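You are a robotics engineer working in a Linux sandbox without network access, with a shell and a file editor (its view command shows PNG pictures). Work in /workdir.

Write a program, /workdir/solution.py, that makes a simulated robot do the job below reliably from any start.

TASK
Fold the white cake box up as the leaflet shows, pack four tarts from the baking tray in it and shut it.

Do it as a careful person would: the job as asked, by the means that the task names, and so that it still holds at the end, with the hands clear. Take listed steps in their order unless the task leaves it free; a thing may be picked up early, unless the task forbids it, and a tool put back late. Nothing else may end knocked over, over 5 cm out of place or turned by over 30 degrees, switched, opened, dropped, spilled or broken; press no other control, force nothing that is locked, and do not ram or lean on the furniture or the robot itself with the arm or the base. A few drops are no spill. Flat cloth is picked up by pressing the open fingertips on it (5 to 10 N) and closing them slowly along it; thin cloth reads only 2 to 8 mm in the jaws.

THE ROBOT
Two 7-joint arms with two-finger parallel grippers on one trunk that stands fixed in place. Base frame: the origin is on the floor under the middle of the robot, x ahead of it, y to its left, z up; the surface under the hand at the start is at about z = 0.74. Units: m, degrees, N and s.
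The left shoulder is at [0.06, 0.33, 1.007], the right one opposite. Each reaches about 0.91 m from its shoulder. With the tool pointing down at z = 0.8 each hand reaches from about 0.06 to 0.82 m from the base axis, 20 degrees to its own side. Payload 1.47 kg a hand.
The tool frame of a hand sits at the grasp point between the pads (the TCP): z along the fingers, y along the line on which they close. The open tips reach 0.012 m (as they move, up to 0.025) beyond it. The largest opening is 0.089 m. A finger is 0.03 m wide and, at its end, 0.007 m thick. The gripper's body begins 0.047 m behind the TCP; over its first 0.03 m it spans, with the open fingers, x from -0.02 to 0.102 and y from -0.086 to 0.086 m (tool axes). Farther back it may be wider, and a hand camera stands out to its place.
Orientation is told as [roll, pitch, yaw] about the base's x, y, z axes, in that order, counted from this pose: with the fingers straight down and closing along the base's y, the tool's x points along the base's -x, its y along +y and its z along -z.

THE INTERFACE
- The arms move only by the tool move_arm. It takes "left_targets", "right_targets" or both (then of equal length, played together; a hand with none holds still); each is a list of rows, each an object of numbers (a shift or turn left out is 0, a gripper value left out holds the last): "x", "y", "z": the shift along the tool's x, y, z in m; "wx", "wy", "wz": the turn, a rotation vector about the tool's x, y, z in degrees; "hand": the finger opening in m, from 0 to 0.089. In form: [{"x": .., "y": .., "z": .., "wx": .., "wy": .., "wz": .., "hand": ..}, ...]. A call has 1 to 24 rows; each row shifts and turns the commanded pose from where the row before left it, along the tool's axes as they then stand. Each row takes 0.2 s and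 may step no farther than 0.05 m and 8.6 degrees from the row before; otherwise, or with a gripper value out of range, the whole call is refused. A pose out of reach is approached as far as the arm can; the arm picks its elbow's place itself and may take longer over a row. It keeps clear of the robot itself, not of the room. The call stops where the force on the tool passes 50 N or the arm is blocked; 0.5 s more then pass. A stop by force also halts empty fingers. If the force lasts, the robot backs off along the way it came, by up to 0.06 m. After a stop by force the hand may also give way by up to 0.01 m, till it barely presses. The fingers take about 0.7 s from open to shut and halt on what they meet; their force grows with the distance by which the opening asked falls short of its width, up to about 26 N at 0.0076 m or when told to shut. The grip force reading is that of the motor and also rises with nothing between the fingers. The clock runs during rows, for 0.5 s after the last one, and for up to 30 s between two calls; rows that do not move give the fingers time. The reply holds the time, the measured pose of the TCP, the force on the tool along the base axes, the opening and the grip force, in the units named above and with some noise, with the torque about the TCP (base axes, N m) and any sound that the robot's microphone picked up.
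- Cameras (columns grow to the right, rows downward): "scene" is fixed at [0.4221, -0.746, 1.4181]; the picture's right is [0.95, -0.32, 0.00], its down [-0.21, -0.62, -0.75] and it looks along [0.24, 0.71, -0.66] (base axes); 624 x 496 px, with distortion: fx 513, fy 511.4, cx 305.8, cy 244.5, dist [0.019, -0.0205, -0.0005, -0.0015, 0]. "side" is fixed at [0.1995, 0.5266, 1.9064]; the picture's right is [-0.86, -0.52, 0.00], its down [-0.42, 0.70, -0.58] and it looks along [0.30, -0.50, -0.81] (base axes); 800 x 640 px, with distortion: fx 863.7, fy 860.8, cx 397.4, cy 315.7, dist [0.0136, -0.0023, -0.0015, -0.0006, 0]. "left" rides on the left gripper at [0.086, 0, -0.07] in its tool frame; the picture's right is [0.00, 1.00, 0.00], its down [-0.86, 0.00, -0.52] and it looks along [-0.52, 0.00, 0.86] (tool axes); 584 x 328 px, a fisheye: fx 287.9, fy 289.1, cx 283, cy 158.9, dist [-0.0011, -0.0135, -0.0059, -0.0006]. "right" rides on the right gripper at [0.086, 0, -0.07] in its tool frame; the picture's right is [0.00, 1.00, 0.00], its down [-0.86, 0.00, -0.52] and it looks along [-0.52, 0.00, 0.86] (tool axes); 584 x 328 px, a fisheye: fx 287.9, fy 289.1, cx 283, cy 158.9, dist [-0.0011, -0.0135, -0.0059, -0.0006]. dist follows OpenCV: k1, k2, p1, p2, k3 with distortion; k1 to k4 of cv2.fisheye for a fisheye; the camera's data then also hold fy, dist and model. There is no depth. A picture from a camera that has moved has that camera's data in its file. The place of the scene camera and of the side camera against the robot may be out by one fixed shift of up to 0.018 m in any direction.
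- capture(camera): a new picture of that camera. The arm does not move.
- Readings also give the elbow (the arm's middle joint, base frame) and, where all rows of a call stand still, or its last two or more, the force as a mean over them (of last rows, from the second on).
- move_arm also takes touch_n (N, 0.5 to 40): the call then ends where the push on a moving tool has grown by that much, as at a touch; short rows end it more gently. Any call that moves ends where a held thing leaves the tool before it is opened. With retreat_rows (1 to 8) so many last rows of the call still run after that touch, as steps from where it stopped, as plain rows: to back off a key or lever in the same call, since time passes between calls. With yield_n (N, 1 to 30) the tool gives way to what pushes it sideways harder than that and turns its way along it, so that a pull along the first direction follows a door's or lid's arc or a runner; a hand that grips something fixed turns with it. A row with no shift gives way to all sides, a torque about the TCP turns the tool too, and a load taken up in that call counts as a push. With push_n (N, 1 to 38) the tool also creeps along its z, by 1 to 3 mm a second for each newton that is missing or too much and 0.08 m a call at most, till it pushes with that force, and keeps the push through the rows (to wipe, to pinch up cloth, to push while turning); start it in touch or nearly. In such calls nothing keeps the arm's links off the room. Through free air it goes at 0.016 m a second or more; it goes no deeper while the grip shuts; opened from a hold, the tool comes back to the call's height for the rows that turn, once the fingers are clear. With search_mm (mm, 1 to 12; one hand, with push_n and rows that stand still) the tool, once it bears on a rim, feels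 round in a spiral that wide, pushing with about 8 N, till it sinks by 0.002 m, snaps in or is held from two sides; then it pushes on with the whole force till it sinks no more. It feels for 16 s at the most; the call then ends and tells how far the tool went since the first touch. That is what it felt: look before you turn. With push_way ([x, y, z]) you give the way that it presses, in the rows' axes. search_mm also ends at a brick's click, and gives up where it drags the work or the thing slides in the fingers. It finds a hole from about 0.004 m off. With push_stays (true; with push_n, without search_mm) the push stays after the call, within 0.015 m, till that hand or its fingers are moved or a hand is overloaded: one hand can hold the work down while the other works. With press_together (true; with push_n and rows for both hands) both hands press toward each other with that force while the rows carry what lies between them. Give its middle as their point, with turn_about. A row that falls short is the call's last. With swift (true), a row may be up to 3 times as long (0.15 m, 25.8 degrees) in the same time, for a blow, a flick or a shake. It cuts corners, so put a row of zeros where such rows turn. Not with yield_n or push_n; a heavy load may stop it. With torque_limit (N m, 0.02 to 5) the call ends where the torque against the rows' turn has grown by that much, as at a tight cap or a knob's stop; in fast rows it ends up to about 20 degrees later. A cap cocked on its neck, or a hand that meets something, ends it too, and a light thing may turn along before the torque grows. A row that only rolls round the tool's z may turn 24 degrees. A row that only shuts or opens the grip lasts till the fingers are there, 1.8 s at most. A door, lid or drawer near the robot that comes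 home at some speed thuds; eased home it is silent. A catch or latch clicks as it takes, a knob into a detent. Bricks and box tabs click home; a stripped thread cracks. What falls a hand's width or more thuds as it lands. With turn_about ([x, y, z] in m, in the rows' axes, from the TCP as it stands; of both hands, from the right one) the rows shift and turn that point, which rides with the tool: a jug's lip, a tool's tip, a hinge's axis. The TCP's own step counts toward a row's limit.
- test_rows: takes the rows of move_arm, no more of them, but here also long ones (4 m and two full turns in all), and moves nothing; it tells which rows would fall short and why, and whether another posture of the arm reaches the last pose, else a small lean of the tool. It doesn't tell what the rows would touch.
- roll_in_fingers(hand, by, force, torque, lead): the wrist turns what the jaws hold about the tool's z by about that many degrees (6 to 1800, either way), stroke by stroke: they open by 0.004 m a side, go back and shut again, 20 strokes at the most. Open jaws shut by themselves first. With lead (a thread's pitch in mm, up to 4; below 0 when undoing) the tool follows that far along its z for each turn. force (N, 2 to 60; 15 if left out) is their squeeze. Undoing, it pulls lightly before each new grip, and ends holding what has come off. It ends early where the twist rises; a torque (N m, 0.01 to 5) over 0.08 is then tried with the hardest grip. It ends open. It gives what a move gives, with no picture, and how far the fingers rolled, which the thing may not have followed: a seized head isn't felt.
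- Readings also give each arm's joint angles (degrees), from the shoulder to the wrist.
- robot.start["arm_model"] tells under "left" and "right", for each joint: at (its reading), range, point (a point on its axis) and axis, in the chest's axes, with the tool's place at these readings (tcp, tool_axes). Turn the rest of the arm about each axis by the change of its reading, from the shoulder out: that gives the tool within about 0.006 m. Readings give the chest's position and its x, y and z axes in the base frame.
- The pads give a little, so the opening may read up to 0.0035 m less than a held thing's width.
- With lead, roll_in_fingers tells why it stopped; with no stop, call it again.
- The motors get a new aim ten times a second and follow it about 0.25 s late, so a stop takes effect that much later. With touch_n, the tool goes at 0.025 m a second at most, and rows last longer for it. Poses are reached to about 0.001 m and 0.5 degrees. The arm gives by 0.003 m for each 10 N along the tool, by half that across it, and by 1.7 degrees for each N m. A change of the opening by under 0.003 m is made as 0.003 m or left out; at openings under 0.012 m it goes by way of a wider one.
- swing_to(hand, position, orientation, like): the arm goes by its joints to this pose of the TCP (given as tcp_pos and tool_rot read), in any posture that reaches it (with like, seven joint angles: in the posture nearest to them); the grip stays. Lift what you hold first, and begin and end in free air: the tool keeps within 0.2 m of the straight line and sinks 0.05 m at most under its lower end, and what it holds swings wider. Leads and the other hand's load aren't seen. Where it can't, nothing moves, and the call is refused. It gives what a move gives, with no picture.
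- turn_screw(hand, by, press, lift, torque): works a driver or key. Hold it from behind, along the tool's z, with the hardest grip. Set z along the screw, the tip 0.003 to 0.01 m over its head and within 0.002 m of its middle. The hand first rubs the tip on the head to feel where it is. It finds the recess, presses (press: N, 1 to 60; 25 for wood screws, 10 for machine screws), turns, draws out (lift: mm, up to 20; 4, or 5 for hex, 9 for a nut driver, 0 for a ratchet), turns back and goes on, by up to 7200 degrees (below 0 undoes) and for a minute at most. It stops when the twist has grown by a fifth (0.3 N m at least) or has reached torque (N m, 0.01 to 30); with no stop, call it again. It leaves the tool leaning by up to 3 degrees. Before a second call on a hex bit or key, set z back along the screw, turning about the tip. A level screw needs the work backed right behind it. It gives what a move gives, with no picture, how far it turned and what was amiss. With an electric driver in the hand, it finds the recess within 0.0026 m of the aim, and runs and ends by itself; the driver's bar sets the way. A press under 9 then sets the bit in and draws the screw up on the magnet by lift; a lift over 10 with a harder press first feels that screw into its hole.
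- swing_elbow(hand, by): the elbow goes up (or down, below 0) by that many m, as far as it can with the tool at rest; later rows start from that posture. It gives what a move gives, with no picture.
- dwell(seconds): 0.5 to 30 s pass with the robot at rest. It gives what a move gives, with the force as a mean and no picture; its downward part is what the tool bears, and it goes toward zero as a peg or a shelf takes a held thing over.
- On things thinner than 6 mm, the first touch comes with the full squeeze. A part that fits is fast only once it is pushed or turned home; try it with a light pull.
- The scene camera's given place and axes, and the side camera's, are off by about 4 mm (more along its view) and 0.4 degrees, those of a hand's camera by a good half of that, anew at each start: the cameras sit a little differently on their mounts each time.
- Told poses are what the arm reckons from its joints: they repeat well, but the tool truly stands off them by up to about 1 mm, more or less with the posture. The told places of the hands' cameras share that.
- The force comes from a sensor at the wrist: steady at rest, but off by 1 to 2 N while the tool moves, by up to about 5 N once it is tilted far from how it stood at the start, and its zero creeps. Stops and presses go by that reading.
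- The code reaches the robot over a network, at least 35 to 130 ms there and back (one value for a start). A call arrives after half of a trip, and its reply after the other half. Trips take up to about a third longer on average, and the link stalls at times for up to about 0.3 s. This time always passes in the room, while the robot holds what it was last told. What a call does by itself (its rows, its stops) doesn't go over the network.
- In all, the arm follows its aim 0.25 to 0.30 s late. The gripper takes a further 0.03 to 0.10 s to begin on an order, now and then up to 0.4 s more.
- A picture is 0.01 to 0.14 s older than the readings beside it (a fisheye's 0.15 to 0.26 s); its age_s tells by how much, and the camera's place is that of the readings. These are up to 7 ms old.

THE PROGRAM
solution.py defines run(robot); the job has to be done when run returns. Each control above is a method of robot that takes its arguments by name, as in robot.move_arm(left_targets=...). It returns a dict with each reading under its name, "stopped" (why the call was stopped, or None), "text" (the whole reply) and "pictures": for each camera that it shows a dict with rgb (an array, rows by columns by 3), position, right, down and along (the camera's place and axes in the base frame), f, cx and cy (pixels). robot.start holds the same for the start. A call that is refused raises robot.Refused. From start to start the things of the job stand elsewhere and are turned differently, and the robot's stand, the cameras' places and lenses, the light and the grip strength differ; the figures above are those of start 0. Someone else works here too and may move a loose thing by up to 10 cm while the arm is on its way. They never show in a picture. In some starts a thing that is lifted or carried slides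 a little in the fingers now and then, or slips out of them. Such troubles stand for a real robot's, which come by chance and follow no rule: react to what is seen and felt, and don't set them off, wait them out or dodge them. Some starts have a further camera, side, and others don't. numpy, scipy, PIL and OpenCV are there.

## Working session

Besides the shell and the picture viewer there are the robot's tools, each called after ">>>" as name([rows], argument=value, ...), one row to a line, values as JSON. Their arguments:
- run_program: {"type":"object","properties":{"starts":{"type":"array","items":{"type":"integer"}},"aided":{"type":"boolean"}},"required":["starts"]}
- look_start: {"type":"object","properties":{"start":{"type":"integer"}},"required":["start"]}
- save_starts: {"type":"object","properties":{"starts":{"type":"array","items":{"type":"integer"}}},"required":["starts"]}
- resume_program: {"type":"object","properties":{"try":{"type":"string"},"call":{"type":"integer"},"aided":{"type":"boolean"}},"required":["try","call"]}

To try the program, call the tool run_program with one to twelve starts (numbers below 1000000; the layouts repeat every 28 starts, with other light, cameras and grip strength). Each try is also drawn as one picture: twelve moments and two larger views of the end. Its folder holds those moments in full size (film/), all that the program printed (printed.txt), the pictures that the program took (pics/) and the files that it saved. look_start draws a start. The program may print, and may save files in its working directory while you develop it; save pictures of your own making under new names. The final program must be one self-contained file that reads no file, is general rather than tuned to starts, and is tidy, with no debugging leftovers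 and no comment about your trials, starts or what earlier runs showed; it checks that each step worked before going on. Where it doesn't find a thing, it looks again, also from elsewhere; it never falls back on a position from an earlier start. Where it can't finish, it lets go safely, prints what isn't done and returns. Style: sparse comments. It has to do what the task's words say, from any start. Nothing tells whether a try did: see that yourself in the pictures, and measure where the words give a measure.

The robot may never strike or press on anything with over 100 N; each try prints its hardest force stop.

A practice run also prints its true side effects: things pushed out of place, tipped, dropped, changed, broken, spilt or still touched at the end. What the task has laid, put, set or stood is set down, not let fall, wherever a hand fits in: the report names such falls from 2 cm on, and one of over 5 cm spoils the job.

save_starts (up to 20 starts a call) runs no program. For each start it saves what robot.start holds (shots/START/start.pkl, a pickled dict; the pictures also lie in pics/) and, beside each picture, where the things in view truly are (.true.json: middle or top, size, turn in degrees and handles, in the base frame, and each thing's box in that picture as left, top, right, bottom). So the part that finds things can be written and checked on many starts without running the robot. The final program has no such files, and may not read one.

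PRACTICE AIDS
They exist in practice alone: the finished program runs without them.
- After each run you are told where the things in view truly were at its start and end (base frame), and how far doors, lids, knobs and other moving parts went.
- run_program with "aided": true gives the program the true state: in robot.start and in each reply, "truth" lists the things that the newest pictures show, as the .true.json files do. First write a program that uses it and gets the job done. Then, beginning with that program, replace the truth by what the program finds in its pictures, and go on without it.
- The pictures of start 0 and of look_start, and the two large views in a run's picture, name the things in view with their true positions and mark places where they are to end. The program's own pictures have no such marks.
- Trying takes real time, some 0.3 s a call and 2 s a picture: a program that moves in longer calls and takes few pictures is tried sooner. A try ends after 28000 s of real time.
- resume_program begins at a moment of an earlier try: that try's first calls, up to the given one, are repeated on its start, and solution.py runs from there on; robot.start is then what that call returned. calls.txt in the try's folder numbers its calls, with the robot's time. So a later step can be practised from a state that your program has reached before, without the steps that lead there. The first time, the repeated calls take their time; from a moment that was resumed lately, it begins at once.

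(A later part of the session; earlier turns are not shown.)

View /workdir/v/m.png

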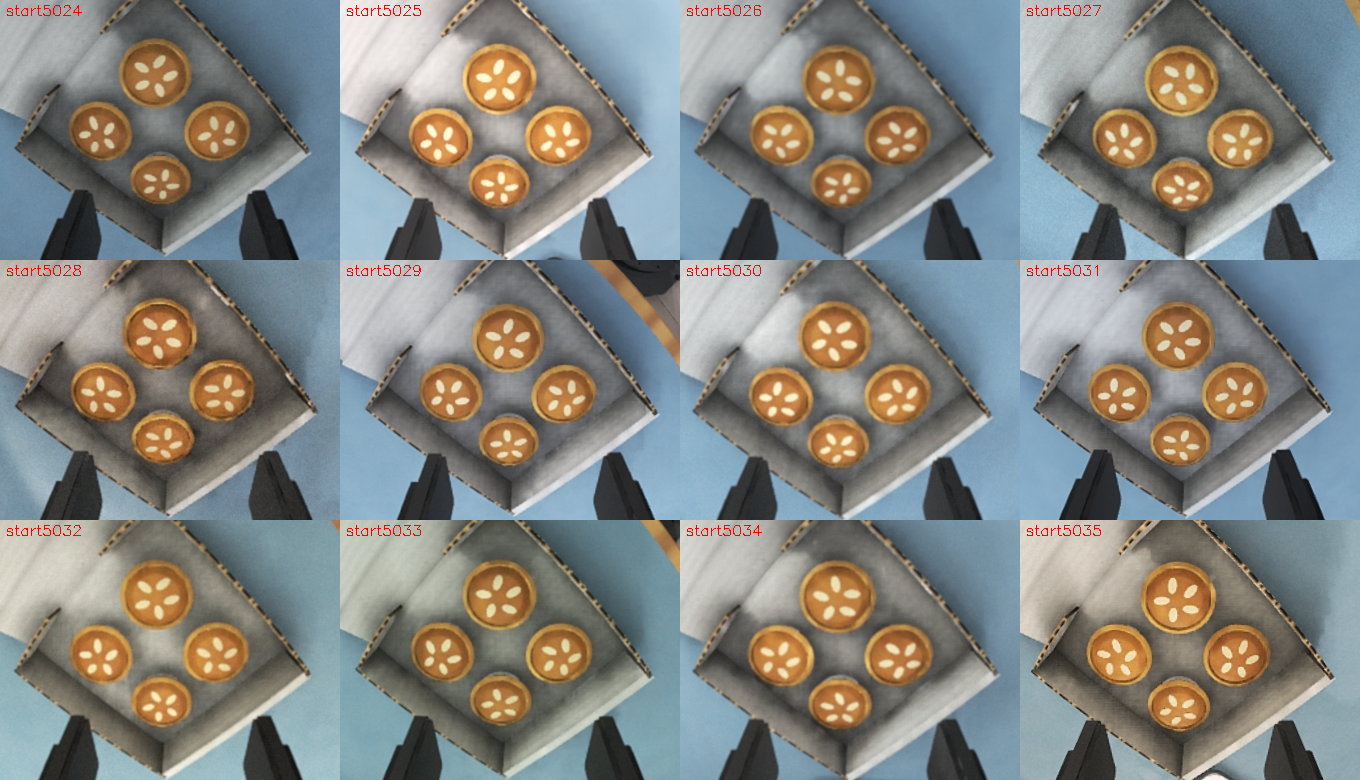

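View /workdir/runs/080_start5035/film.png

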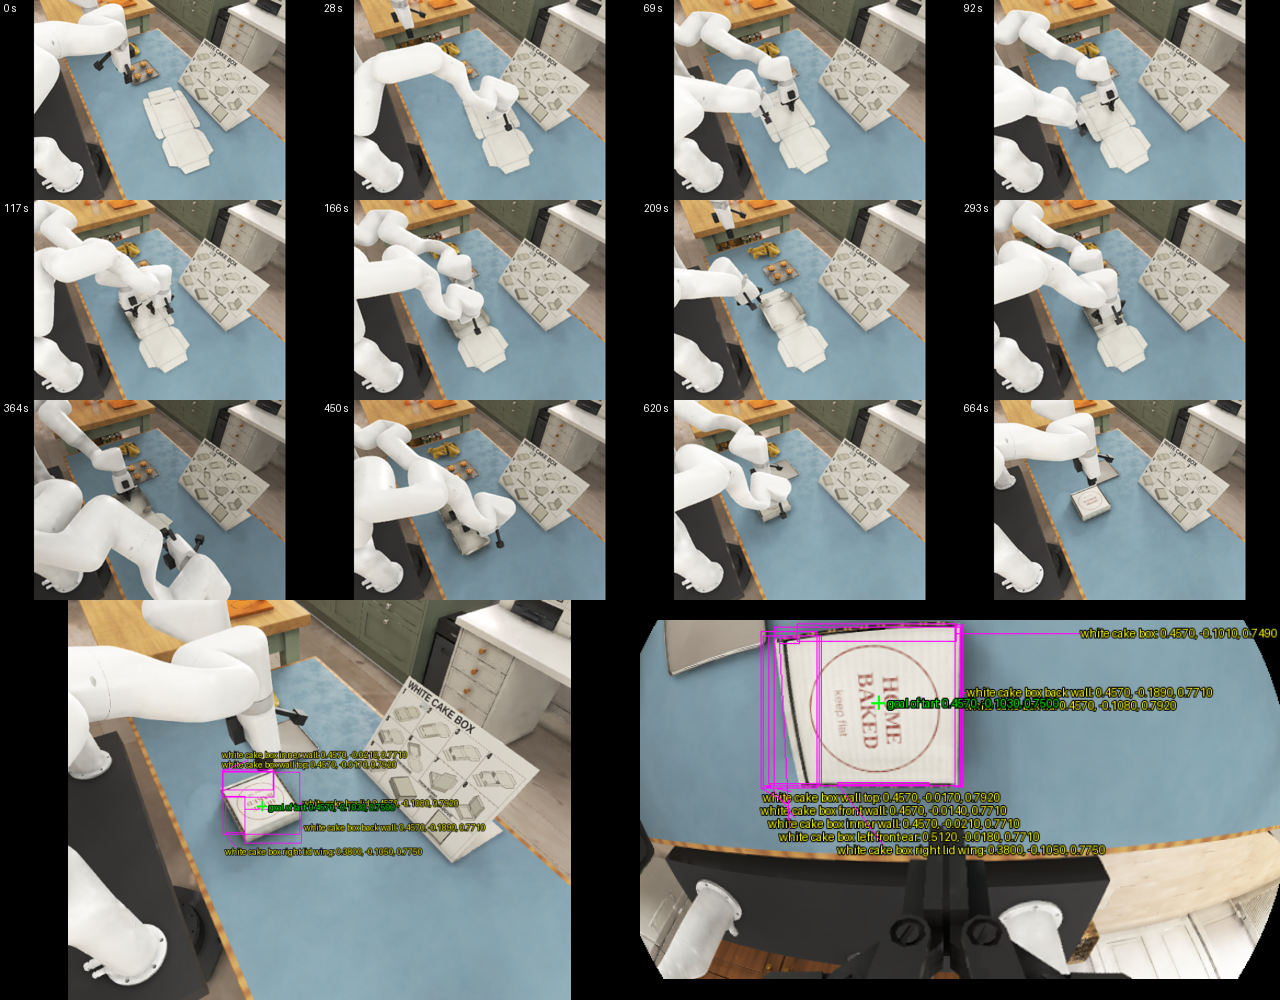

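```bash
cd /workdir && grep -n -i -E "open\(|imwrite|pickle|truth|debug|note\(|start ?[0-9]|TODO|sleep" solution.py; grep -n -E "^(import|from) " solution.py; grep -n "#" solution.py | head -40; grep -n "print(" solution.py; python3 -m pyflakes solution.py 2>/dev/null | head; tail -60 solution.py
```

```text
6:import re
7:from collections import namedtuple
8:from itertools import permutations
10:import cv2
11:import numpy as np
12:from scipy.spatial.transform import Rotation
194:            # Card that slides off a pad ends a call just as a lost load does.
590:        # A wide search may be lured away from a good guess by the card's brown cut edges.
847:        # The lean keeps the idle finger off the card; a push away from the robot takes some of it out.
970:        # The finger waits under the wall's edge, since the ears push the wall down as the sides rise.
995:        # Sides that lean inward would catch under the wall's top and keep the tabs out of their slots.
1402:            print(f'Trouble with "{name}": {trouble}.')
1406:            print(f'Trouble with letting go: {trouble}.')
1415:            print('Not done: ' + '; '.join(name for name, _ in steps[index:]) + '.')
1417:    print('The box is folded, holds four tarts and is shut.')

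    def shut_lid(self):
        arms = self.arms
        if self.lid_moved and self.check_lid():
            return
        self.lid_moved = True
        if self.lid_slope < 150:
            self.swing_lid()
            self.tuck_flap()
        else:
            self.stand(130, right=self.over_box(200, 200, 90), left=self.flap_guide(90.5, 0, 7, above=85))
        arms.move({LEFT: [self.flap_guide(90.5, 0, 7)]}, 4, touch_n=10)
        arms.push(LEFT, 10, -UP, still=6)
        arms.fly({LEFT: [arms.aim[LEFT].shifted(self.box.axes @ [0, -10, 40]),
                         arms.aim[LEFT].shifted(self.box.axes @ [0, -70, 70])]}, 10)
        arms.rest(3)
        if not self.check_lid():
            raise Failure('the lid does not lie shut')


def steps_of(job):
    return [
        ('find the blank', job.look_around),
        ('lay the blank ready', job.calibrate),
        ('fold up the first side', lambda: job.fold_side(1)),
        ('fold up the second side', lambda: job.fold_side(-1)),
        ('fold in the front ears', lambda: job.fold_ears(-1)),
        ('fold in the back ears', lambda: job.fold_ears(1)),
        ('fold up the front wall', job.raise_front),
        ('roll the front wall over and lock it', job.lock_front),
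        ('fold up the back wall', job.fold_back),
        ('fold the wings and the flap', job.fold_lid_edges),
        ('crease the wings', job.crease_wings),
        ('pack four tarts', job.pack),
        ('shut the lid', job.shut_lid),
    ]


def attempt(job, name, step, troubles):
    for _ in range(4):
        try:
            step()
            return True
        except troubles as trouble:
            print(f'Trouble with "{name}": {trouble}.')
        try:
            job.let_go()
        except troubles as trouble:
            print(f'Trouble with letting go: {trouble}.')
    return False


def run(robot):
    job = Packer(robot)
    steps = steps_of(job)
    for index, (name, step) in enumerate(steps):
        if not attempt(job, name, step, (Failure, robot.Refused)):
            print('Not done: ' + '; '.join(name for name, _ in steps[index:]) + '.')
            return
    print('The box is folded, holds four tarts and is shut.')
```

>>> run_program(starts=[5036,5037,5038,5039,5040,5041,5042,5043,5044,5045,5046,5047])

```text
start 5036: the program ran to its end; ended at 691 s after 430 calls; force stops 0; side effects: none; picture: runs/081_start5036/film.png
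truly, at the start (base frame, m): white cake box middle [0.68, -0.206, 0.736], turned 163.0 degrees; tart middle [0.652, 0.077, 0.751], turned 134.0 degrees; white cake box inside top [0.679, -0.208, 0.737], turned 163.0 degrees; tart middle [0.741, 0.084, 0.751], turned 94.0 degrees; tart middle [0.645, 0.167, 0.751], turned -146.0 degrees; tart middle [0.734, 0.174, 0.751], turned 174.0 degrees; white cake box right side middle [0.581, -0.175, 0.736], turned to 0.0 degrees (shut 90.0, open 0.0); white cake box right back ear middle [0.549, -0.278, 0.736], turned to 0.0 degrees (shut 90.0, open 0.0); white cake box right front ear middle [0.614, -0.07, 0.736], turned to -0.0 degrees (shut 90.0, open 0.0); white cake box right lid wing middle [0.526, -0.383, 0.736], turned to 0.0 degrees (shut 90.0, open 0.0); white cake box back wall middle [0.647, -0.31, 0.736], turned to -0.0 degrees (shut 90.0, open 0.0); white cake box front wall middle [0.712, -0.103, 0.736], turned to -0.0 degrees (shut 90.0, open 0.0); white cake box wall top middle [0.72, -0.079, 0.736], turned to -0.0 degrees (shut 90.0, open 0.0); baking tray middle [0.693, 0.125, 0.738], turned 94.0 degrees; white cake box lid middle [0.616, -0.408, 0.736], turned to 0.0 degrees (shut 90.0, open 0.0); white cake box inner wall middle [0.727, -0.056, 0.736], turned to 0.0 degrees (shut 90.0, open 0.0)
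truly, at the end (base frame, m): white cake box middle [0.456, -0.102, 0.736], turned 180.0 degrees; tart middle [0.423, -0.137, 0.75], turned -145.0 degrees; white cake box inside top [0.456, -0.103, 0.737], turned 180.0 degrees; tart middle [0.488, -0.138, 0.75], turned 148.0 degrees; tart middle [0.423, -0.071, 0.75], turned 154.0 degrees; tart middle [0.489, -0.07, 0.75], turned 174.0 degrees; white cake box wall top middle [0.457, -0.018, 0.779], turned to 90.9 degrees (shut 90.0, open 0.0); white cake box lid middle [0.456, -0.109, 0.778], turned to 93.3 degrees (shut 90.0, open 0.0); white cake box lid flap middle [0.457, -0.026, 0.76], turned to 86.1 degrees (shut 90.0, open 0.0); white cake box back wall middle [0.456, -0.189, 0.757], turned to 87.1 degrees (shut 90.0, open 0.0); white cake box front wall middle [0.457, -0.015, 0.757], turned to 89.3 degrees (shut 90.0, open 0.0); white cake box inner wall middle [0.457, -0.022, 0.757], turned to 88.2 degrees (shut 90.0, open 0.0); white cake box right back ear middle [0.399, -0.185, 0.757], turned to 89.3 degrees (shut 90.0, open 0.0); white cake box left back ear middle [0.514, -0.185, 0.757], turned to 89.3 degrees (shut 90.0, open 0.0); white cake box right front ear middle [0.402, -0.018, 0.757], turned to 89.5 degrees (shut 90.0, open 0.0); white cake box left front ear middle [0.511, -0.018, 0.757], turned to 89.5 degrees (shut 90.0, open 0.0)
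truly, parts that move: white cake box right side turns from 90 (shut) to 0 (open) degrees: 0 at the start, 0 to 136.5 on the way, 89.5 at the end; white cake box right back ear turns from 90 (shut) to 0 (open) degrees: 0 at the start, -4.1 to 172 on the way, 89.3 at the end; white cake box right front ear turns from 90 (shut) to 0 (open) degrees: -0 at the start, -4.2 to 146.3 on the way, 89.5 at the end; white cake box right lid wing turns from 90 (shut) to 0 (open) degrees: 0 at the start, 0 to 170.6 on the way, 90.7 at the end; white cake box back wall turns from 90 (shut) to 0 (open) degrees: -0 at the start, -1.8 to 90.6 on the way, 87.1 at the end; white cake box front wall turns from 90 (shut) to 0 (open) degrees: -0 at the start, -0 to 90.7 on the way, 89.3 at the end; white cake box wall top turns from 90 (shut) to 0 (open) degrees: -0 at the start, -0 to 99.2 on the way, 90.9 at the end; white cake box lid turns from 90 (shut) to 0 (open) degrees: 0 at the start, -1 to 93.3 on the way, 93.3 at the end
The box is folded, holds four tarts and is shut.

start 5037: the program ran to its end; ended at 654 s after 418 calls; force stops 0; side effects: none; picture: runs/081_start5037/film.png
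truly, at the start (base frame, m): white cake box middle [0.64, -0.181, 0.748], turned -172.0 degrees; tart middle [0.528, 0.128, 0.763], turned -102.0 degrees; white cake box inside top [0.64, -0.183, 0.75], turned -172.0 degrees; tart middle [0.595, 0.068, 0.763], turned 178.0 degrees; tart middle [0.655, 0.135, 0.763], turned 138.0 degrees; tart middle [0.588, 0.195, 0.763], turned -142.0 degrees; baking tray middle [0.591, 0.132, 0.751], turned 138.0 degrees; white cake box right side middle [0.537, -0.195, 0.748], turned to 0.0 degrees (shut 90.0, open 0.0); white cake box right back ear middle [0.552, -0.302, 0.748], turned to 0.0 degrees (shut 90.0, open 0.0); white cake box right front ear middle [0.523, -0.086, 0.748], turned to -0.0 degrees (shut 90.0, open 0.0); white cake box back wall middle [0.654, -0.289, 0.748], turned to -0.0 degrees (shut 90.0, open 0.0); white cake box inner wall middle [0.618, -0.025, 0.748], turned to 0.0 degrees (shut 90.0, open 0.0); white cake box right lid wing middle [0.576, -0.406, 0.748], turned to 0.0 degrees (shut 90.0, open 0.0); white cake box front wall middle [0.625, -0.074, 0.748], turned to -0.0 degrees (shut 90.0, open 0.0); white cake box wall top middle [0.622, -0.05, 0.748], turned to -0.0 degrees (shut 90.0, open 0.0); yellow napkin middle [0.605, 0.433, 0.762], its own corners [[0.486, 0.47, 0.751], [0.528, 0.386, 0.747], [0.668, 0.341, 0.749], [0.632, 0.493, 0.751]], 33% lying open
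truly, at the end (base frame, m): white cake box middle [0.458, -0.104, 0.748], turned 179.0 degrees; tart middle [0.422, -0.138, 0.762], turned -103.0 degrees; white cake box inside top [0.458, -0.106, 0.75], turned 179.0 degrees; tart middle [0.489, -0.139, 0.762], turned 176.0 degrees; tart middle [0.425, -0.072, 0.762], turned -142.0 degrees; tart middle [0.491, -0.074, 0.762], turned 138.0 degrees; white cake box wall top middle [0.459, -0.021, 0.791], turned to 89.6 degrees (shut 90.0, open 0.0); white cake box lid middle [0.458, -0.111, 0.791], turned to 93.0 degrees (shut 90.0, open 0.0); white cake box lid flap middle [0.459, -0.029, 0.774], turned to 86.4 degrees (shut 90.0, open 0.0); white cake box back wall middle [0.457, -0.192, 0.77], turned to 87.0 degrees (shut 90.0, open 0.0); white cake box front wall middle [0.459, -0.017, 0.77], turned to 89.3 degrees (shut 90.0, open 0.0); white cake box inner wall middle [0.459, -0.024, 0.77], turned to 89.4 degrees (shut 90.0, open 0.0); white cake box right front ear middle [0.404, -0.02, 0.77], turned to 89.5 degrees (shut 90.0, open 0.0); white cake box left back ear middle [0.514, -0.188, 0.77], turned to 89.3 degrees (shut 90.0, open 0.0); white cake box right back ear middle [0.4, -0.187, 0.77], turned to 89.3 degrees (shut 90.0, open 0.0); white cake box left front ear middle [0.513, -0.021, 0.77], turned to 89.5 degrees (shut 90.0, open 0.0)
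truly, parts that move: white cake box right side turns from 90 (shut) to 0 (open) degrees: 0 at the start, 0 to 138.3 on the way, 89.4 at the end; white cake box right back ear turns from 90 (shut) to 0 (open) degrees: 0 at the start, -7.6 to 170.8 on the way, 89.3 at the end; white cake box right front ear turns from 90 (shut) to 0 (open) degrees: -0 at the start, -7.6 to 147.2 on the way, 89.5 at the end; white cake box back wall turns from 90 (shut) to 0 (open) degrees: -0 at the start, -2.1 to 90.6 on the way, 87 at the end; white cake box inner wall turns from 90 (shut) to 0 (open) degrees: 0 at the start, 0 to 109.2 on the way, 89.4 at the end; white cake box right lid wing turns from 90 (shut) to 0 (open) degrees: 0 at the start, 0 to 172 on the way, 91.6 at the end; white cake box front wall turns from 90 (shut) to 0 (open) degrees: -0 at the start, -0 to 90.6 on the way, 89.3 at the end; white cake box wall top turns from 90 (shut) to 0 (open) degrees: -0 at the start, -0 to 92.2 on the way, 89.6 at the end
The box is folded, holds four tarts and is shut.

start 5038: the program ran to its end; ended at 669 s after 418 calls; force stops 0; side effects: none; picture: runs/081_start5038/film.png
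truly, at the start (base frame, m): white cake box middle [0.613, -0.1, 0.75], turned -173.0 degrees; tart middle [0.596, 0.184, 0.766], turned -4.0 degrees; white cake box inside top [0.614, -0.102, 0.752], turned -173.0 degrees; tart middle [0.586, 0.273, 0.766], turned -84.0 degrees; tart middle [0.685, 0.194, 0.766], turned 36.0 degrees; tart middle [0.675, 0.283, 0.766], turned -44.0 degrees; white cake box right side middle [0.511, -0.112, 0.75], turned to 0.0 degrees (shut 90.0, open 0.0); white cake box right front ear middle [0.498, -0.002, 0.75], turned to -0.0 degrees (shut 90.0, open 0.0); white cake box right back ear middle [0.523, -0.218, 0.75], turned to 0.0 degrees (shut 90.0, open 0.0); white cake box front wall middle [0.601, 0.008, 0.75], turned to -0.0 degrees (shut 90.0, open 0.0); white cake box wall top middle [0.598, 0.032, 0.75], turned to -0.0 degrees (shut 90.0, open 0.0); white cake box inner wall middle [0.595, 0.057, 0.75], turned to 0.0 degrees (shut 90.0, open 0.0); white cake box back wall middle [0.626, -0.207, 0.75], turned to -0.0 degrees (shut 90.0, open 0.0); white cake box right lid wing middle [0.545, -0.323, 0.75], turned to 0.0 degrees (shut 90.0, open 0.0); baking tray middle [0.635, 0.234, 0.753], turned -84.0 degrees
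truly, at the end (base frame, m): white cake box middle [0.457, -0.106, 0.75], turned 179.0 degrees; tart middle [0.424, -0.139, 0.765], turned -5.0 degrees; white cake box inside top [0.457, -0.107, 0.752], turned 179.0 degrees; tart middle [0.488, -0.141, 0.765], turned 36.0 degrees; tart middle [0.424, -0.073, 0.765], turned -84.0 degrees; tart middle [0.49, -0.074, 0.765], turned -44.0 degrees; white cake box wall top middle [0.458, -0.022, 0.794], turned to 89.2 degrees (shut 90.0, open 0.0); white cake box lid middle [0.457, -0.113, 0.793], turned to 93.0 degrees (shut 90.0, open 0.0); white cake box lid flap middle [0.458, -0.03, 0.776], turned to 86.4 degrees (shut 90.0, open 0.0); white cake box back wall middle [0.456, -0.193, 0.772], turned to 87.0 degrees (shut 90.0, open 0.0); white cake box front wall middle [0.458, -0.019, 0.772], turned to 89.3 degrees (shut 90.0, open 0.0); white cake box inner wall middle [0.458, -0.026, 0.772], turned to 89.8 degrees (shut 90.0, open 0.0); white cake box right back ear middle [0.399, -0.189, 0.772], turned to 89.3 degrees (shut 90.0, open 0.0); white cake box left back ear middle [0.513, -0.19, 0.772], turned to 89.3 degrees (shut 90.0, open 0.0); white cake box right front ear middle [0.403, -0.022, 0.772], turned to 89.5 degrees (shut 90.0, open 0.0); white cake box left front ear middle [0.512, -0.023, 0.772], turned to 89.5 degrees (shut 90.0, open 0.0)
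truly, parts that move: white cake box right side turns from 90 (shut) to 0 (open) degrees: 0 at the start, 0 to 137.3 on the way, 89.1 at the end; white cake box right front ear turns from 90 (shut) to 0 (open) degrees: -0 at the start, -5.5 to 146.8 on the way, 89.5 at the end; white cake box right back ear turns from 90 (shut) to 0 (open) degrees: 0 at the start, -5.5 to 171 on the way, 89.3 at the end; white cake box front wall turns from 90 (shut) to 0 (open) degrees: -0 at the start, -0 to 90.6 on the way, 89.3 at the end; white cake box wall top turns from 90 (shut) to 0 (open) degrees: -0 at the start, -0 to 98.8 on the way, 89.2 at the end; white cake box inner wall turns from 90 (shut) to 0 (open) degrees: 0 at the start, 0 to 108 on the way, 89.8 at the end; white cake box back wall turns from 90 (shut) to 0 (open) degrees: -0 at the start, -2.1 to 90.6 on the way, 87 at the end; white cake box right lid wing turns from 90 (shut) to 0 (open) degrees: 0 at the start, 0 to 172 on the way, 91.6 at the end
The box is folded, holds four tarts and is shut.

start 5039: the program ran to its end; ended at 733 s after 458 calls; force stops 0; side effects: none; picture: runs/081_start5039/film.png
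truly, at the start (base frame, m): white cake box middle [0.674, -0.151, 0.738], turned 143.0 degrees; tart middle [0.734, 0.278, 0.753], turned -171.0 degrees; white cake box inside top [0.673, -0.152, 0.74], turned 143.0 degrees; tart middle [0.648, 0.249, 0.753], turned -131.0 degrees; tart middle [0.763, 0.193, 0.753], turned 109.0 degrees; tart middle [0.678, 0.163, 0.753], turned 149.0 degrees; white cake box right back ear middle [0.527, -0.175, 0.738], turned to 0.0 degrees (shut 90.0, open 0.0); white cake box right side middle [0.592, -0.089, 0.738], turned to 0.0 degrees (shut 90.0, open 0.0); white cake box right lid wing middle [0.47, -0.265, 0.738], turned to 0.0 degrees (shut 90.0, open 0.0); white cake box back wall middle [0.609, -0.237, 0.738], turned to -0.0 degrees (shut 90.0, open 0.0); white cake box right front ear middle [0.658, -0.001, 0.738], turned to -0.0 degrees (shut 90.0, open 0.0); white cake box lid middle [0.546, -0.319, 0.738], turned to 0.0 degrees (shut 90.0, open 0.0); white cake box front wall middle [0.739, -0.065, 0.738], turned to -0.0 degrees (shut 90.0, open 0.0); white cake box wall top middle [0.754, -0.045, 0.738], turned to -0.0 degrees (shut 90.0, open 0.0); white cake box lid flap middle [0.487, -0.398, 0.738], turned to 0.0 degrees (shut 90.0, open 0.0); white cake box inner wall middle [0.769, -0.025, 0.738], turned to 0.0 degrees (shut 90.0, open 0.0)
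truly, at the end (base frame, m): white cake box middle [0.457, -0.106, 0.738], turned 180.0 degrees; tart middle [0.423, -0.141, 0.752], turned 148.0 degrees; white cake box inside top [0.457, -0.107, 0.74], turned 180.0 degrees; tart middle [0.49, -0.142, 0.752], turned -133.0 degrees; tart middle [0.421, -0.078, 0.752], turned 135.0 degrees; tart middle [0.489, -0.076, 0.752], turned -171.0 degrees; white cake box wall top middle [0.457, -0.022, 0.781], turned to 88.6 degrees (shut 90.0, open 0.0); white cake box lid middle [0.457, -0.113, 0.781], turned to 93.0 degrees (shut 90.0, open 0.0); white cake box lid flap middle [0.457, -0.03, 0.764], turned to 86.4 degrees (shut 90.0, open 0.0); white cake box back wall middle [0.456, -0.193, 0.76], turned to 87.1 degrees (shut 90.0, open 0.0); white cake box front wall middle [0.457, -0.019, 0.76], turned to 89.3 degrees (shut 90.0, open 0.0); white cake box inner wall middle [0.457, -0.026, 0.76], turned to 90.5 degrees (shut 90.0, open 0.0); white cake box right back ear middle [0.399, -0.189, 0.76], turned to 89.3 degrees (shut 90.0, open 0.0); white cake box left back ear middle [0.514, -0.189, 0.76], turned to 89.3 degrees (shut 90.0, open 0.0); white cake box right front ear middle [0.403, -0.022, 0.76], turned to 89.5 degrees (shut 90.0, open 0.0); white cake box left front ear middle [0.512, -0.022, 0.76], turned to 89.5 degrees (shut 90.0, open 0.0)
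truly, parts that move: white cake box right back ear turns from 90 (shut) to 0 (open) degrees: 0 at the start, -3.2 to 171.4 on the way, 89.3 at the end; white cake box right side turns from 90 (shut) to 0 (open) degrees: 0 at the start, 0 to 136 on the way, 89 at the end; white cake box right lid wing turns from 90 (shut) to 0 (open) degrees: 0 at the start, 0 to 172 on the way, 91 at the end; white cake box back wall turns from 90 (shut) to 0 (open) degrees: -0 at the start, -2.1 to 90.6 on the way, 87.1 at the end; white cake box right front ear turns from 90 (shut) to 0 (open) degrees: -0 at the start, -3.2 to 145.8 on the way, 89.5 at the end; white cake box lid turns from 90 (shut) to 0 (open) degrees: 0 at the start, -0.9 to 93 on the way, 93 at the end; white cake box front wall turns from 90 (shut) to 0 (open) degrees: -0 at the start, -0 to 90.6 on the way, 89.3 at the end; white cake box wall top turns from 90 (shut) to 0 (open) degrees: -0 at the start, -0.1 to 99.1 on the way, 88.6 at the end
The box is folded, holds four tarts and is shut.

start 5040: the program ran to its end; ended at 696 s after 448 calls; force stops 0; side effects: none; picture: runs/081_start5040/film.png
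truly, at the start (base frame, m): white cake box middle [0.651, -0.235, 0.733], turned 91.0 degrees; tart middle [0.603, 0.118, 0.748], turned 143.0 degrees; white cake box inside top [0.649, -0.235, 0.735], turned 91.0 degrees; tart middle [0.691, 0.137, 0.748], turned 103.0 degrees; tart middle [0.584, 0.206, 0.748], turned -137.0 degrees; tart middle [0.671, 0.225, 0.748], turned -177.0 degrees; white cake box back wall middle [0.543, -0.237, 0.733], turned to -0.0 degrees (shut 90.0, open 0.0); white cake box left back ear middle [0.546, -0.34, 0.733], turned to 0.0 degrees (shut 90.0, open 0.0); white cake box lid middle [0.44, -0.24, 0.733], turned to 0.0 degrees (shut 90.0, open 0.0); white cake box left lid wing middle [0.439, -0.333, 0.733], turned to 0.0 degrees (shut 90.0, open 0.0); white cake box right back ear middle [0.541, -0.135, 0.733], turned to 0.0 degrees (shut 90.0, open 0.0); white cake box left side middle [0.653, -0.338, 0.733], turned to 0.0 degrees (shut 90.0, open 0.0); white cake box right lid wing middle [0.435, -0.146, 0.733], turned to 0.0 degrees (shut 90.0, open 0.0); white cake box right side middle [0.648, -0.132, 0.733], turned to 0.0 degrees (shut 90.0, open 0.0); white cake box lid flap middle [0.341, -0.242, 0.733], turned to 0.0 degrees (shut 90.0, open 0.0); white cake box front wall middle [0.759, -0.232, 0.733], turned to -0.0 degrees (shut 90.0, open 0.0)
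truly, at the end (base frame, m): white cake box middle [0.455, -0.101, 0.733], turned -180.0 degrees; tart middle [0.422, -0.138, 0.747], turned 144.0 degrees; white cake box inside top [0.455, -0.103, 0.735], turned -180.0 degrees; tart middle [0.49, -0.137, 0.747], turned -136.0 degrees; tart middle [0.423, -0.071, 0.747], turned 102.0 degrees; tart middle [0.489, -0.069, 0.747], turned -178.0 degrees; white cake box wall top middle [0.455, -0.018, 0.776], turned to 88.8 degrees (shut 90.0, open 0.0); white cake box lid middle [0.455, -0.109, 0.776], turned to 92.9 degrees (shut 90.0, open 0.0); white cake box lid flap middle [0.455, -0.026, 0.759], turned to 86.4 degrees (shut 90.0, open 0.0); white cake box back wall middle [0.456, -0.189, 0.755], turned to 87.0 degrees (shut 90.0, open 0.0); white cake box front wall middle [0.455, -0.015, 0.755], turned to 89.3 degrees (shut 90.0, open 0.0); white cake box inner wall middle [0.455, -0.022, 0.755], turned to 90.2 degrees (shut 90.0, open 0.0); white cake box right back ear middle [0.398, -0.185, 0.755], turned to 89.3 degrees (shut 90.0, open 0.0); white cake box left back ear middle [0.513, -0.185, 0.755], turned to 89.3 degrees (shut 90.0, open 0.0); white cake box right front ear middle [0.401, -0.018, 0.755], turned to 89.5 degrees (shut 90.0, open 0.0); white cake box left front ear middle [0.51, -0.018, 0.755], turned to 89.5 degrees (shut 90.0, open 0.0)
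truly, parts that move: white cake box back wall turns from 90 (shut) to 0 (open) degrees: -0 at the start, -1.8 to 90.6 on the way, 87 at the end; white cake box left back ear turns from 90 (shut) to 0 (open) degrees: 0 at the start, -0.5 to 169.3 on the way, 89.3 at the end; white cake box lid turns from 90 (shut) to 0 (open) degrees: 0 at the start, -2.5 to 93 on the way, 92.9 at the end; white cake box left lid wing turns from 90 (shut) to 0 (open) degrees: 0 at the start, 0 to 172 on the way, 90.8 at the end; white cake box right back ear turns from 90 (shut) to 0 (open) degrees: 0 at the start, -6.3 to 171.1 on the way, 89.3 at the end; white cake box left side turns from 90 (shut) to 0 (open) degrees: 0 at the start, 0 to 134.4 on the way, 89.1 at the end; white cake box right lid wing turns from 90 (shut) to 0 (open) degrees: 0 at the start, -0.2 to 172 on the way, 90.9 at the end; white cake box right side turns from 90 (shut) to 0 (open) degrees: 0 at the start, 0 to 137.7 on the way, 89.1 at the end
The box is folded, holds four tarts and is shut.

start 5041: the program ran to its end; ended at 657 s after 418 calls; force stops 0; side effects: none; picture: runs/081_start5041/film.png
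truly, at the start (base frame, m): white cake box middle [0.605, -0.146, 0.737], turned -170.0 degrees; tart middle [0.59, 0.113, 0.753], turned 62.0 degrees; white cake box inside top [0.605, -0.148, 0.739], turned -170.0 degrees; tart middle [0.633, 0.192, 0.753], turned 142.0 degrees; tart middle [0.511, 0.156, 0.753], turned 102.0 degrees; tart middle [0.554, 0.235, 0.753], turned -178.0 degrees; baking tray middle [0.572, 0.174, 0.74], turned 62.0 degrees; white cake box right side middle [0.504, -0.164, 0.737], turned to 0.0 degrees (shut 90.0, open 0.0); white cake box right front ear middle [0.485, -0.056, 0.737], turned to -0.0 degrees (shut 90.0, open 0.0); white cake box right back ear middle [0.523, -0.27, 0.737], turned to 0.0 degrees (shut 90.0, open 0.0); yellow napkin middle [0.626, 0.46, 0.752], its own corners [[0.51, 0.504, 0.74], [0.546, 0.417, 0.737], [0.683, 0.364, 0.739], [0.657, 0.518, 0.74]], 33% lying open; white cake box front wall middle [0.586, -0.04, 0.737], turned to -0.0 degrees (shut 90.0, open 0.0); white cake box inner wall middle [0.578, 0.009, 0.737], turned to 0.0 degrees (shut 90.0, open 0.0); white cake box wall top middle [0.582, -0.015, 0.737], turned to -0.0 degrees (shut 90.0, open 0.0); white cake box back wall middle [0.624, -0.253, 0.737], turned to -0.0 degrees (shut 90.0, open 0.0); white cake box right lid wing middle [0.55, -0.373, 0.737], turned to 0.0 degrees (shut 90.0, open 0.0)
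truly, at the end (base frame, m): white cake box middle [0.455, -0.106, 0.737], turned 180.0 degrees; tart middle [0.422, -0.142, 0.752], turned 96.0 degrees; white cake box inside top [0.455, -0.108, 0.739], turned 180.0 degrees; tart middle [0.488, -0.142, 0.752], turned 62.0 degrees; tart middle [0.422, -0.074, 0.752], turned -179.0 degrees; tart middle [0.488, -0.074, 0.752], turned 142.0 degrees; white cake box wall top middle [0.455, -0.022, 0.781], turned to 89.0 degrees (shut 90.0, open 0.0); white cake box lid middle [0.455, -0.113, 0.781], turned to 92.9 degrees (shut 90.0, open 0.0); white cake box lid flap middle [0.455, -0.031, 0.763], turned to 86.4 degrees (shut 90.0, open 0.0); white cake box front wall middle [0.455, -0.019, 0.759], turned to 89.3 degrees (shut 90.0, open 0.0); white cake box back wall middle [0.454, -0.194, 0.759], turned to 87.0 degrees (shut 90.0, open 0.0); white cake box inner wall middle [0.455, -0.026, 0.759], turned to 90.1 degrees (shut 90.0, open 0.0); white cake box right front ear middle [0.4, -0.022, 0.759], turned to 89.5 degrees (shut 90.0, open 0.0); white cake box left front ear middle [0.509, -0.023, 0.759], turned to 89.5 degrees (shut 90.0, open 0.0); white cake box right back ear middle [0.397, -0.189, 0.759], turned to 89.3 degrees (shut 90.0, open 0.0); white cake box left back ear middle [0.512, -0.19, 0.759], turned to 89.3 degrees (shut 90.0, open 0.0)
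truly, parts that move: white cake box right side turns from 90 (shut) to 0 (open) degrees: 0 at the start, 0 to 137.6 on the way, 89.1 at the end; white cake box right front ear turns from 90 (shut) to 0 (open) degrees: -0 at the start, -6.1 to 145.4 on the way, 89.5 at the end; white cake box right back ear turns from 90 (shut) to 0 (open) degrees: 0 at the start, -6.1 to 170.7 on the way, 89.3 at the end; white cake box front wall turns from 90 (shut) to 0 (open) degrees: -0 at the start, -0 to 90.7 on the way, 89.3 at the end; white cake box inner wall turns from 90 (shut) to 0 (open) degrees: 0 at the start, 0 to 108.4 on the way, 90.1 at the end; white cake box wall top turns from 90 (shut) to 0 (open) degrees: -0 at the start, -0.1 to 99.1 on the way, 89 at the end; white cake box back wall turns from 90 (shut) to 0 (open) degrees: -0 at the start, -2 to 90.6 on the way, 87 at the end; white cake box right lid wing turns from 90 (shut) to 0 (open) degrees: 0 at the start, -0.3 to 172 on the way, 90.9 at the end
The box is folded, holds four tarts and is shut.

start 5042: the program ran to its end; ended at 669 s after 432 calls; force stops 0; side effects: none; picture: runs/081_start5042/film.png
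truly, at the start (base frame, m): white cake box middle [0.611, -0.182, 0.732], turned -172.0 degrees; tart middle [0.582, 0.136, 0.748], turned 152.0 degrees; white cake box inside top [0.612, -0.184, 0.734], turned -172.0 degrees; tart middle [0.632, 0.252, 0.748], turned -168.0 degrees; tart middle [0.665, 0.169, 0.748], turned 112.0 degrees; tart middle [0.548, 0.219, 0.748], turned -128.0 degrees; white cake box right front ear middle [0.493, -0.088, 0.732], turned to -0.0 degrees (shut 90.0, open 0.0); white cake box right side middle [0.509, -0.198, 0.732], turned to 0.0 degrees (shut 90.0, open 0.0); white cake box front wall middle [0.596, -0.075, 0.732], turned to -0.0 degrees (shut 90.0, open 0.0); white cake box wall top middle [0.592, -0.051, 0.732], turned to -0.0 degrees (shut 90.0, open 0.0); white cake box inner wall middle [0.588, -0.027, 0.732], turned to 0.0 degrees (shut 90.0, open 0.0); white cake box right back ear middle [0.525, -0.304, 0.732], turned to 0.0 degrees (shut 90.0, open 0.0); baking tray middle [0.607, 0.194, 0.735], turned 112.0 degrees; white cake box back wall middle [0.627, -0.29, 0.732], turned to -0.0 degrees (shut 90.0, open 0.0); white cake box left front ear middle [0.697, -0.058, 0.732], turned to -0.0 degrees (shut 90.0, open 0.0); white cake box left side middle [0.713, -0.167, 0.732], turned to 0.0 degrees (shut 90.0, open 0.0)
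truly, at the end (base frame, m): white cake box middle [0.457, -0.103, 0.732], turned -180.0 degrees; tart middle [0.424, -0.139, 0.747], turned 151.0 degrees; white cake box inside top [0.457, -0.104, 0.734], turned -180.0 degrees; tart middle [0.49, -0.139, 0.747], turned -129.0 degrees; tart middle [0.425, -0.072, 0.747], turned 112.0 degrees; white cake box wall top middle [0.457, -0.019, 0.776], turned to 86.2 degrees (shut 90.0, open 0.0); white cake box lid middle [0.457, -0.11, 0.775], turned to 92.9 degrees (shut 90.0, open 0.0); white cake box lid flap middle [0.457, -0.027, 0.758], turned to 86.5 degrees (shut 90.0, open 0.0); white cake box back wall middle [0.458, -0.19, 0.754], turned to 87.0 degrees (shut 90.0, open 0.0); white cake box front wall middle [0.457, -0.016, 0.754], turned to 89.3 degrees (shut 90.0, open 0.0); white cake box inner wall middle [0.457, -0.023, 0.755], turned to 92.8 degrees (shut 90.0, open 0.0); white cake box right back ear middle [0.4, -0.186, 0.754], turned to 89.3 degrees (shut 90.0, open 0.0); white cake box left back ear middle [0.515, -0.186, 0.754], turned to 89.3 degrees (shut 90.0, open 0.0); white cake box right front ear middle [0.402, -0.019, 0.754], turned to 89.5 degrees (shut 90.0, open 0.0); white cake box left front ear middle [0.512, -0.019, 0.754], turned to 89.5 degrees (shut 90.0, open 0.0); white cake box right lid wing middle [0.38, -0.107, 0.759], turned to 90.4 degrees (shut 90.0, open 0.0)
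truly, parts that move: white cake box right front ear turns from 90 (shut) to 0 (open) degrees: -0 at the start, -6.8 to 147 on the way, 89.5 at the end; white cake box right side turns from 90 (shut) to 0 (open) degrees: 0 at the start, 0 to 137.9 on the way, 89 at the end; white cake box front wall turns from 90 (shut) to 0 (open) degrees: -0 at the start, -0 to 90.6 on the way, 89.3 at the end; white cake box wall top turns from 90 (shut) to 0 (open) degrees: -0 at the start, -0 to 88.5 on the way, 86.2 at the end; white cake box inner wall turns from 90 (shut) to 0 (open) degrees: 0 at the start, 0 to 109.6 on the way, 92.8 at the end; white cake box right back ear turns from 90 (shut) to 0 (open) degrees: 0 at the start, -6.7 to 171.3 on the way, 89.3 at the end; white cake box back wall turns from 90 (shut) to 0 (open) degrees: -0 at the start, -2 to 90.6 on the way, 87 at the end; white cake box left front ear turns from 90 (shut) to 0 (open) degrees: -0 at the start, -1.1 to 145.9 on the way, 89.5 at the end
The box is folded, holds four tarts and is shut.

start 5043: the program ran to its end; ended at 654 s after 409 calls; force stops 0; side effects: none; picture: runs/081_start5043/film.png
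truly, at the start (base frame, m): white cake box middle [0.623, -0.069, 0.733], turned -179.0 degrees; tart middle [0.56, 0.241, 0.748], turned -6.0 degrees; white cake box inside top [0.623, -0.07, 0.734], turned -179.0 degrees; tart middle [0.658, 0.322, 0.748], turned 114.0 degrees; tart middle [0.569, 0.331, 0.748], turned 34.0 degrees; tart middle [0.649, 0.232, 0.748], turned 74.0 degrees; white cake box right side middle [0.52, -0.071, 0.733], turned to 0.0 degrees (shut 90.0, open 0.0); white cake box right back ear middle [0.522, -0.178, 0.733], turned to 0.0 degrees (shut 90.0, open 0.0); white cake box right front ear middle [0.518, 0.04, 0.733], turned to -0.0 degrees (shut 90.0, open 0.0); white cake box back wall middle [0.625, -0.177, 0.733], turned to -0.0 degrees (shut 90.0, open 0.0); baking tray middle [0.609, 0.281, 0.735], turned -6.0 degrees; white cake box right lid wing middle [0.534, -0.285, 0.733], turned to 0.0 degrees (shut 90.0, open 0.0); white cake box front wall middle [0.621, 0.04, 0.733], turned to -0.0 degrees (shut 90.0, open 0.0); white cake box wall top middle [0.621, 0.064, 0.733], turned to -0.0 degrees (shut 90.0, open 0.0); white cake box lid middle [0.627, -0.28, 0.733], turned to 0.0 degrees (shut 90.0, open 0.0); white cake box inner wall middle [0.62, 0.089, 0.733], turned to 0.0 degrees (shut 90.0, open 0.0)
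truly, at the end (base frame, m): white cake box middle [0.455, -0.104, 0.733], turned -180.0 degrees; tart middle [0.424, -0.139, 0.747], turned -6.0 degrees; white cake box inside top [0.455, -0.106, 0.734], turned -180.0 degrees; tart middle [0.489, -0.138, 0.747], turned 71.0 degrees; tart middle [0.421, -0.071, 0.747], turned 35.0 degrees; tart middle [0.488, -0.073, 0.747], turned 115.0 degrees; white cake box wall top middle [0.454, -0.021, 0.776], turned to 86.0 degrees (shut 90.0, open 0.0); white cake box lid middle [0.455, -0.111, 0.776], turned to 93.0 degrees (shut 90.0, open 0.0); white cake box lid flap middle [0.455, -0.029, 0.759], turned to 86.5 degrees (shut 90.0, open 0.0); white cake box front wall middle [0.454, -0.017, 0.754], turned to 89.3 degrees (shut 90.0, open 0.0); white cake box inner wall middle [0.454, -0.024, 0.755], turned to 93.0 degrees (shut 90.0, open 0.0); white cake box back wall middle [0.455, -0.192, 0.754], turned to 87.0 degrees (shut 90.0, open 0.0); white cake box right front ear middle [0.4, -0.021, 0.755], turned to 89.5 degrees (shut 90.0, open 0.0); white cake box left front ear middle [0.509, -0.021, 0.755], turned to 89.5 degrees (shut 90.0, open 0.0); white cake box right back ear middle [0.398, -0.188, 0.755], turned to 89.3 degrees (shut 90.0, open 0.0); white cake box left back ear middle [0.513, -0.187, 0.755], turned to 89.3 degrees (shut 90.0, open 0.0)
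truly, parts that move: white cake box right side turns from 90 (shut) to 0 (open) degrees: 0 at the start, 0 to 136.6 on the way, 89 at the end; white cake box right back ear turns from 90 (shut) to 0 (open) degrees: 0 at the start, -4.4 to 170.3 on the way, 89.3 at the end; white cake box right front ear turns from 90 (shut) to 0 (open) degrees: -0 at the start, -4.4 to 145.5 on the way, 89.5 at the end; white cake box back wall turns from 90 (shut) to 0 (open) degrees: -0 at the start, -1.6 to 90.6 on the way, 87 at the end; white cake box right lid wing turns from 90 (shut) to 0 (open) degrees: 0 at the start, -0.1 to 172 on the way, 90.6 at the end; white cake box front wall turns from 90 (shut) to 0 (open) degrees: -0 at the start, -0 to 90.7 on the way, 89.3 at the end; white cake box wall top turns from 90 (shut) to 0 (open) degrees: -0 at the start, -0 to 88.3 on the way, 86 at the end; white cake box lid turns from 90 (shut) to 0 (open) degrees: 0 at the start, -1 to 93 on the way, 93 at the end
The box is folded, holds four tarts and is shut.

start 5044: the program ran to its end; ended at 704 s after 435 calls; force stops 0; side effects: none; picture: runs/081_start5044/film.png
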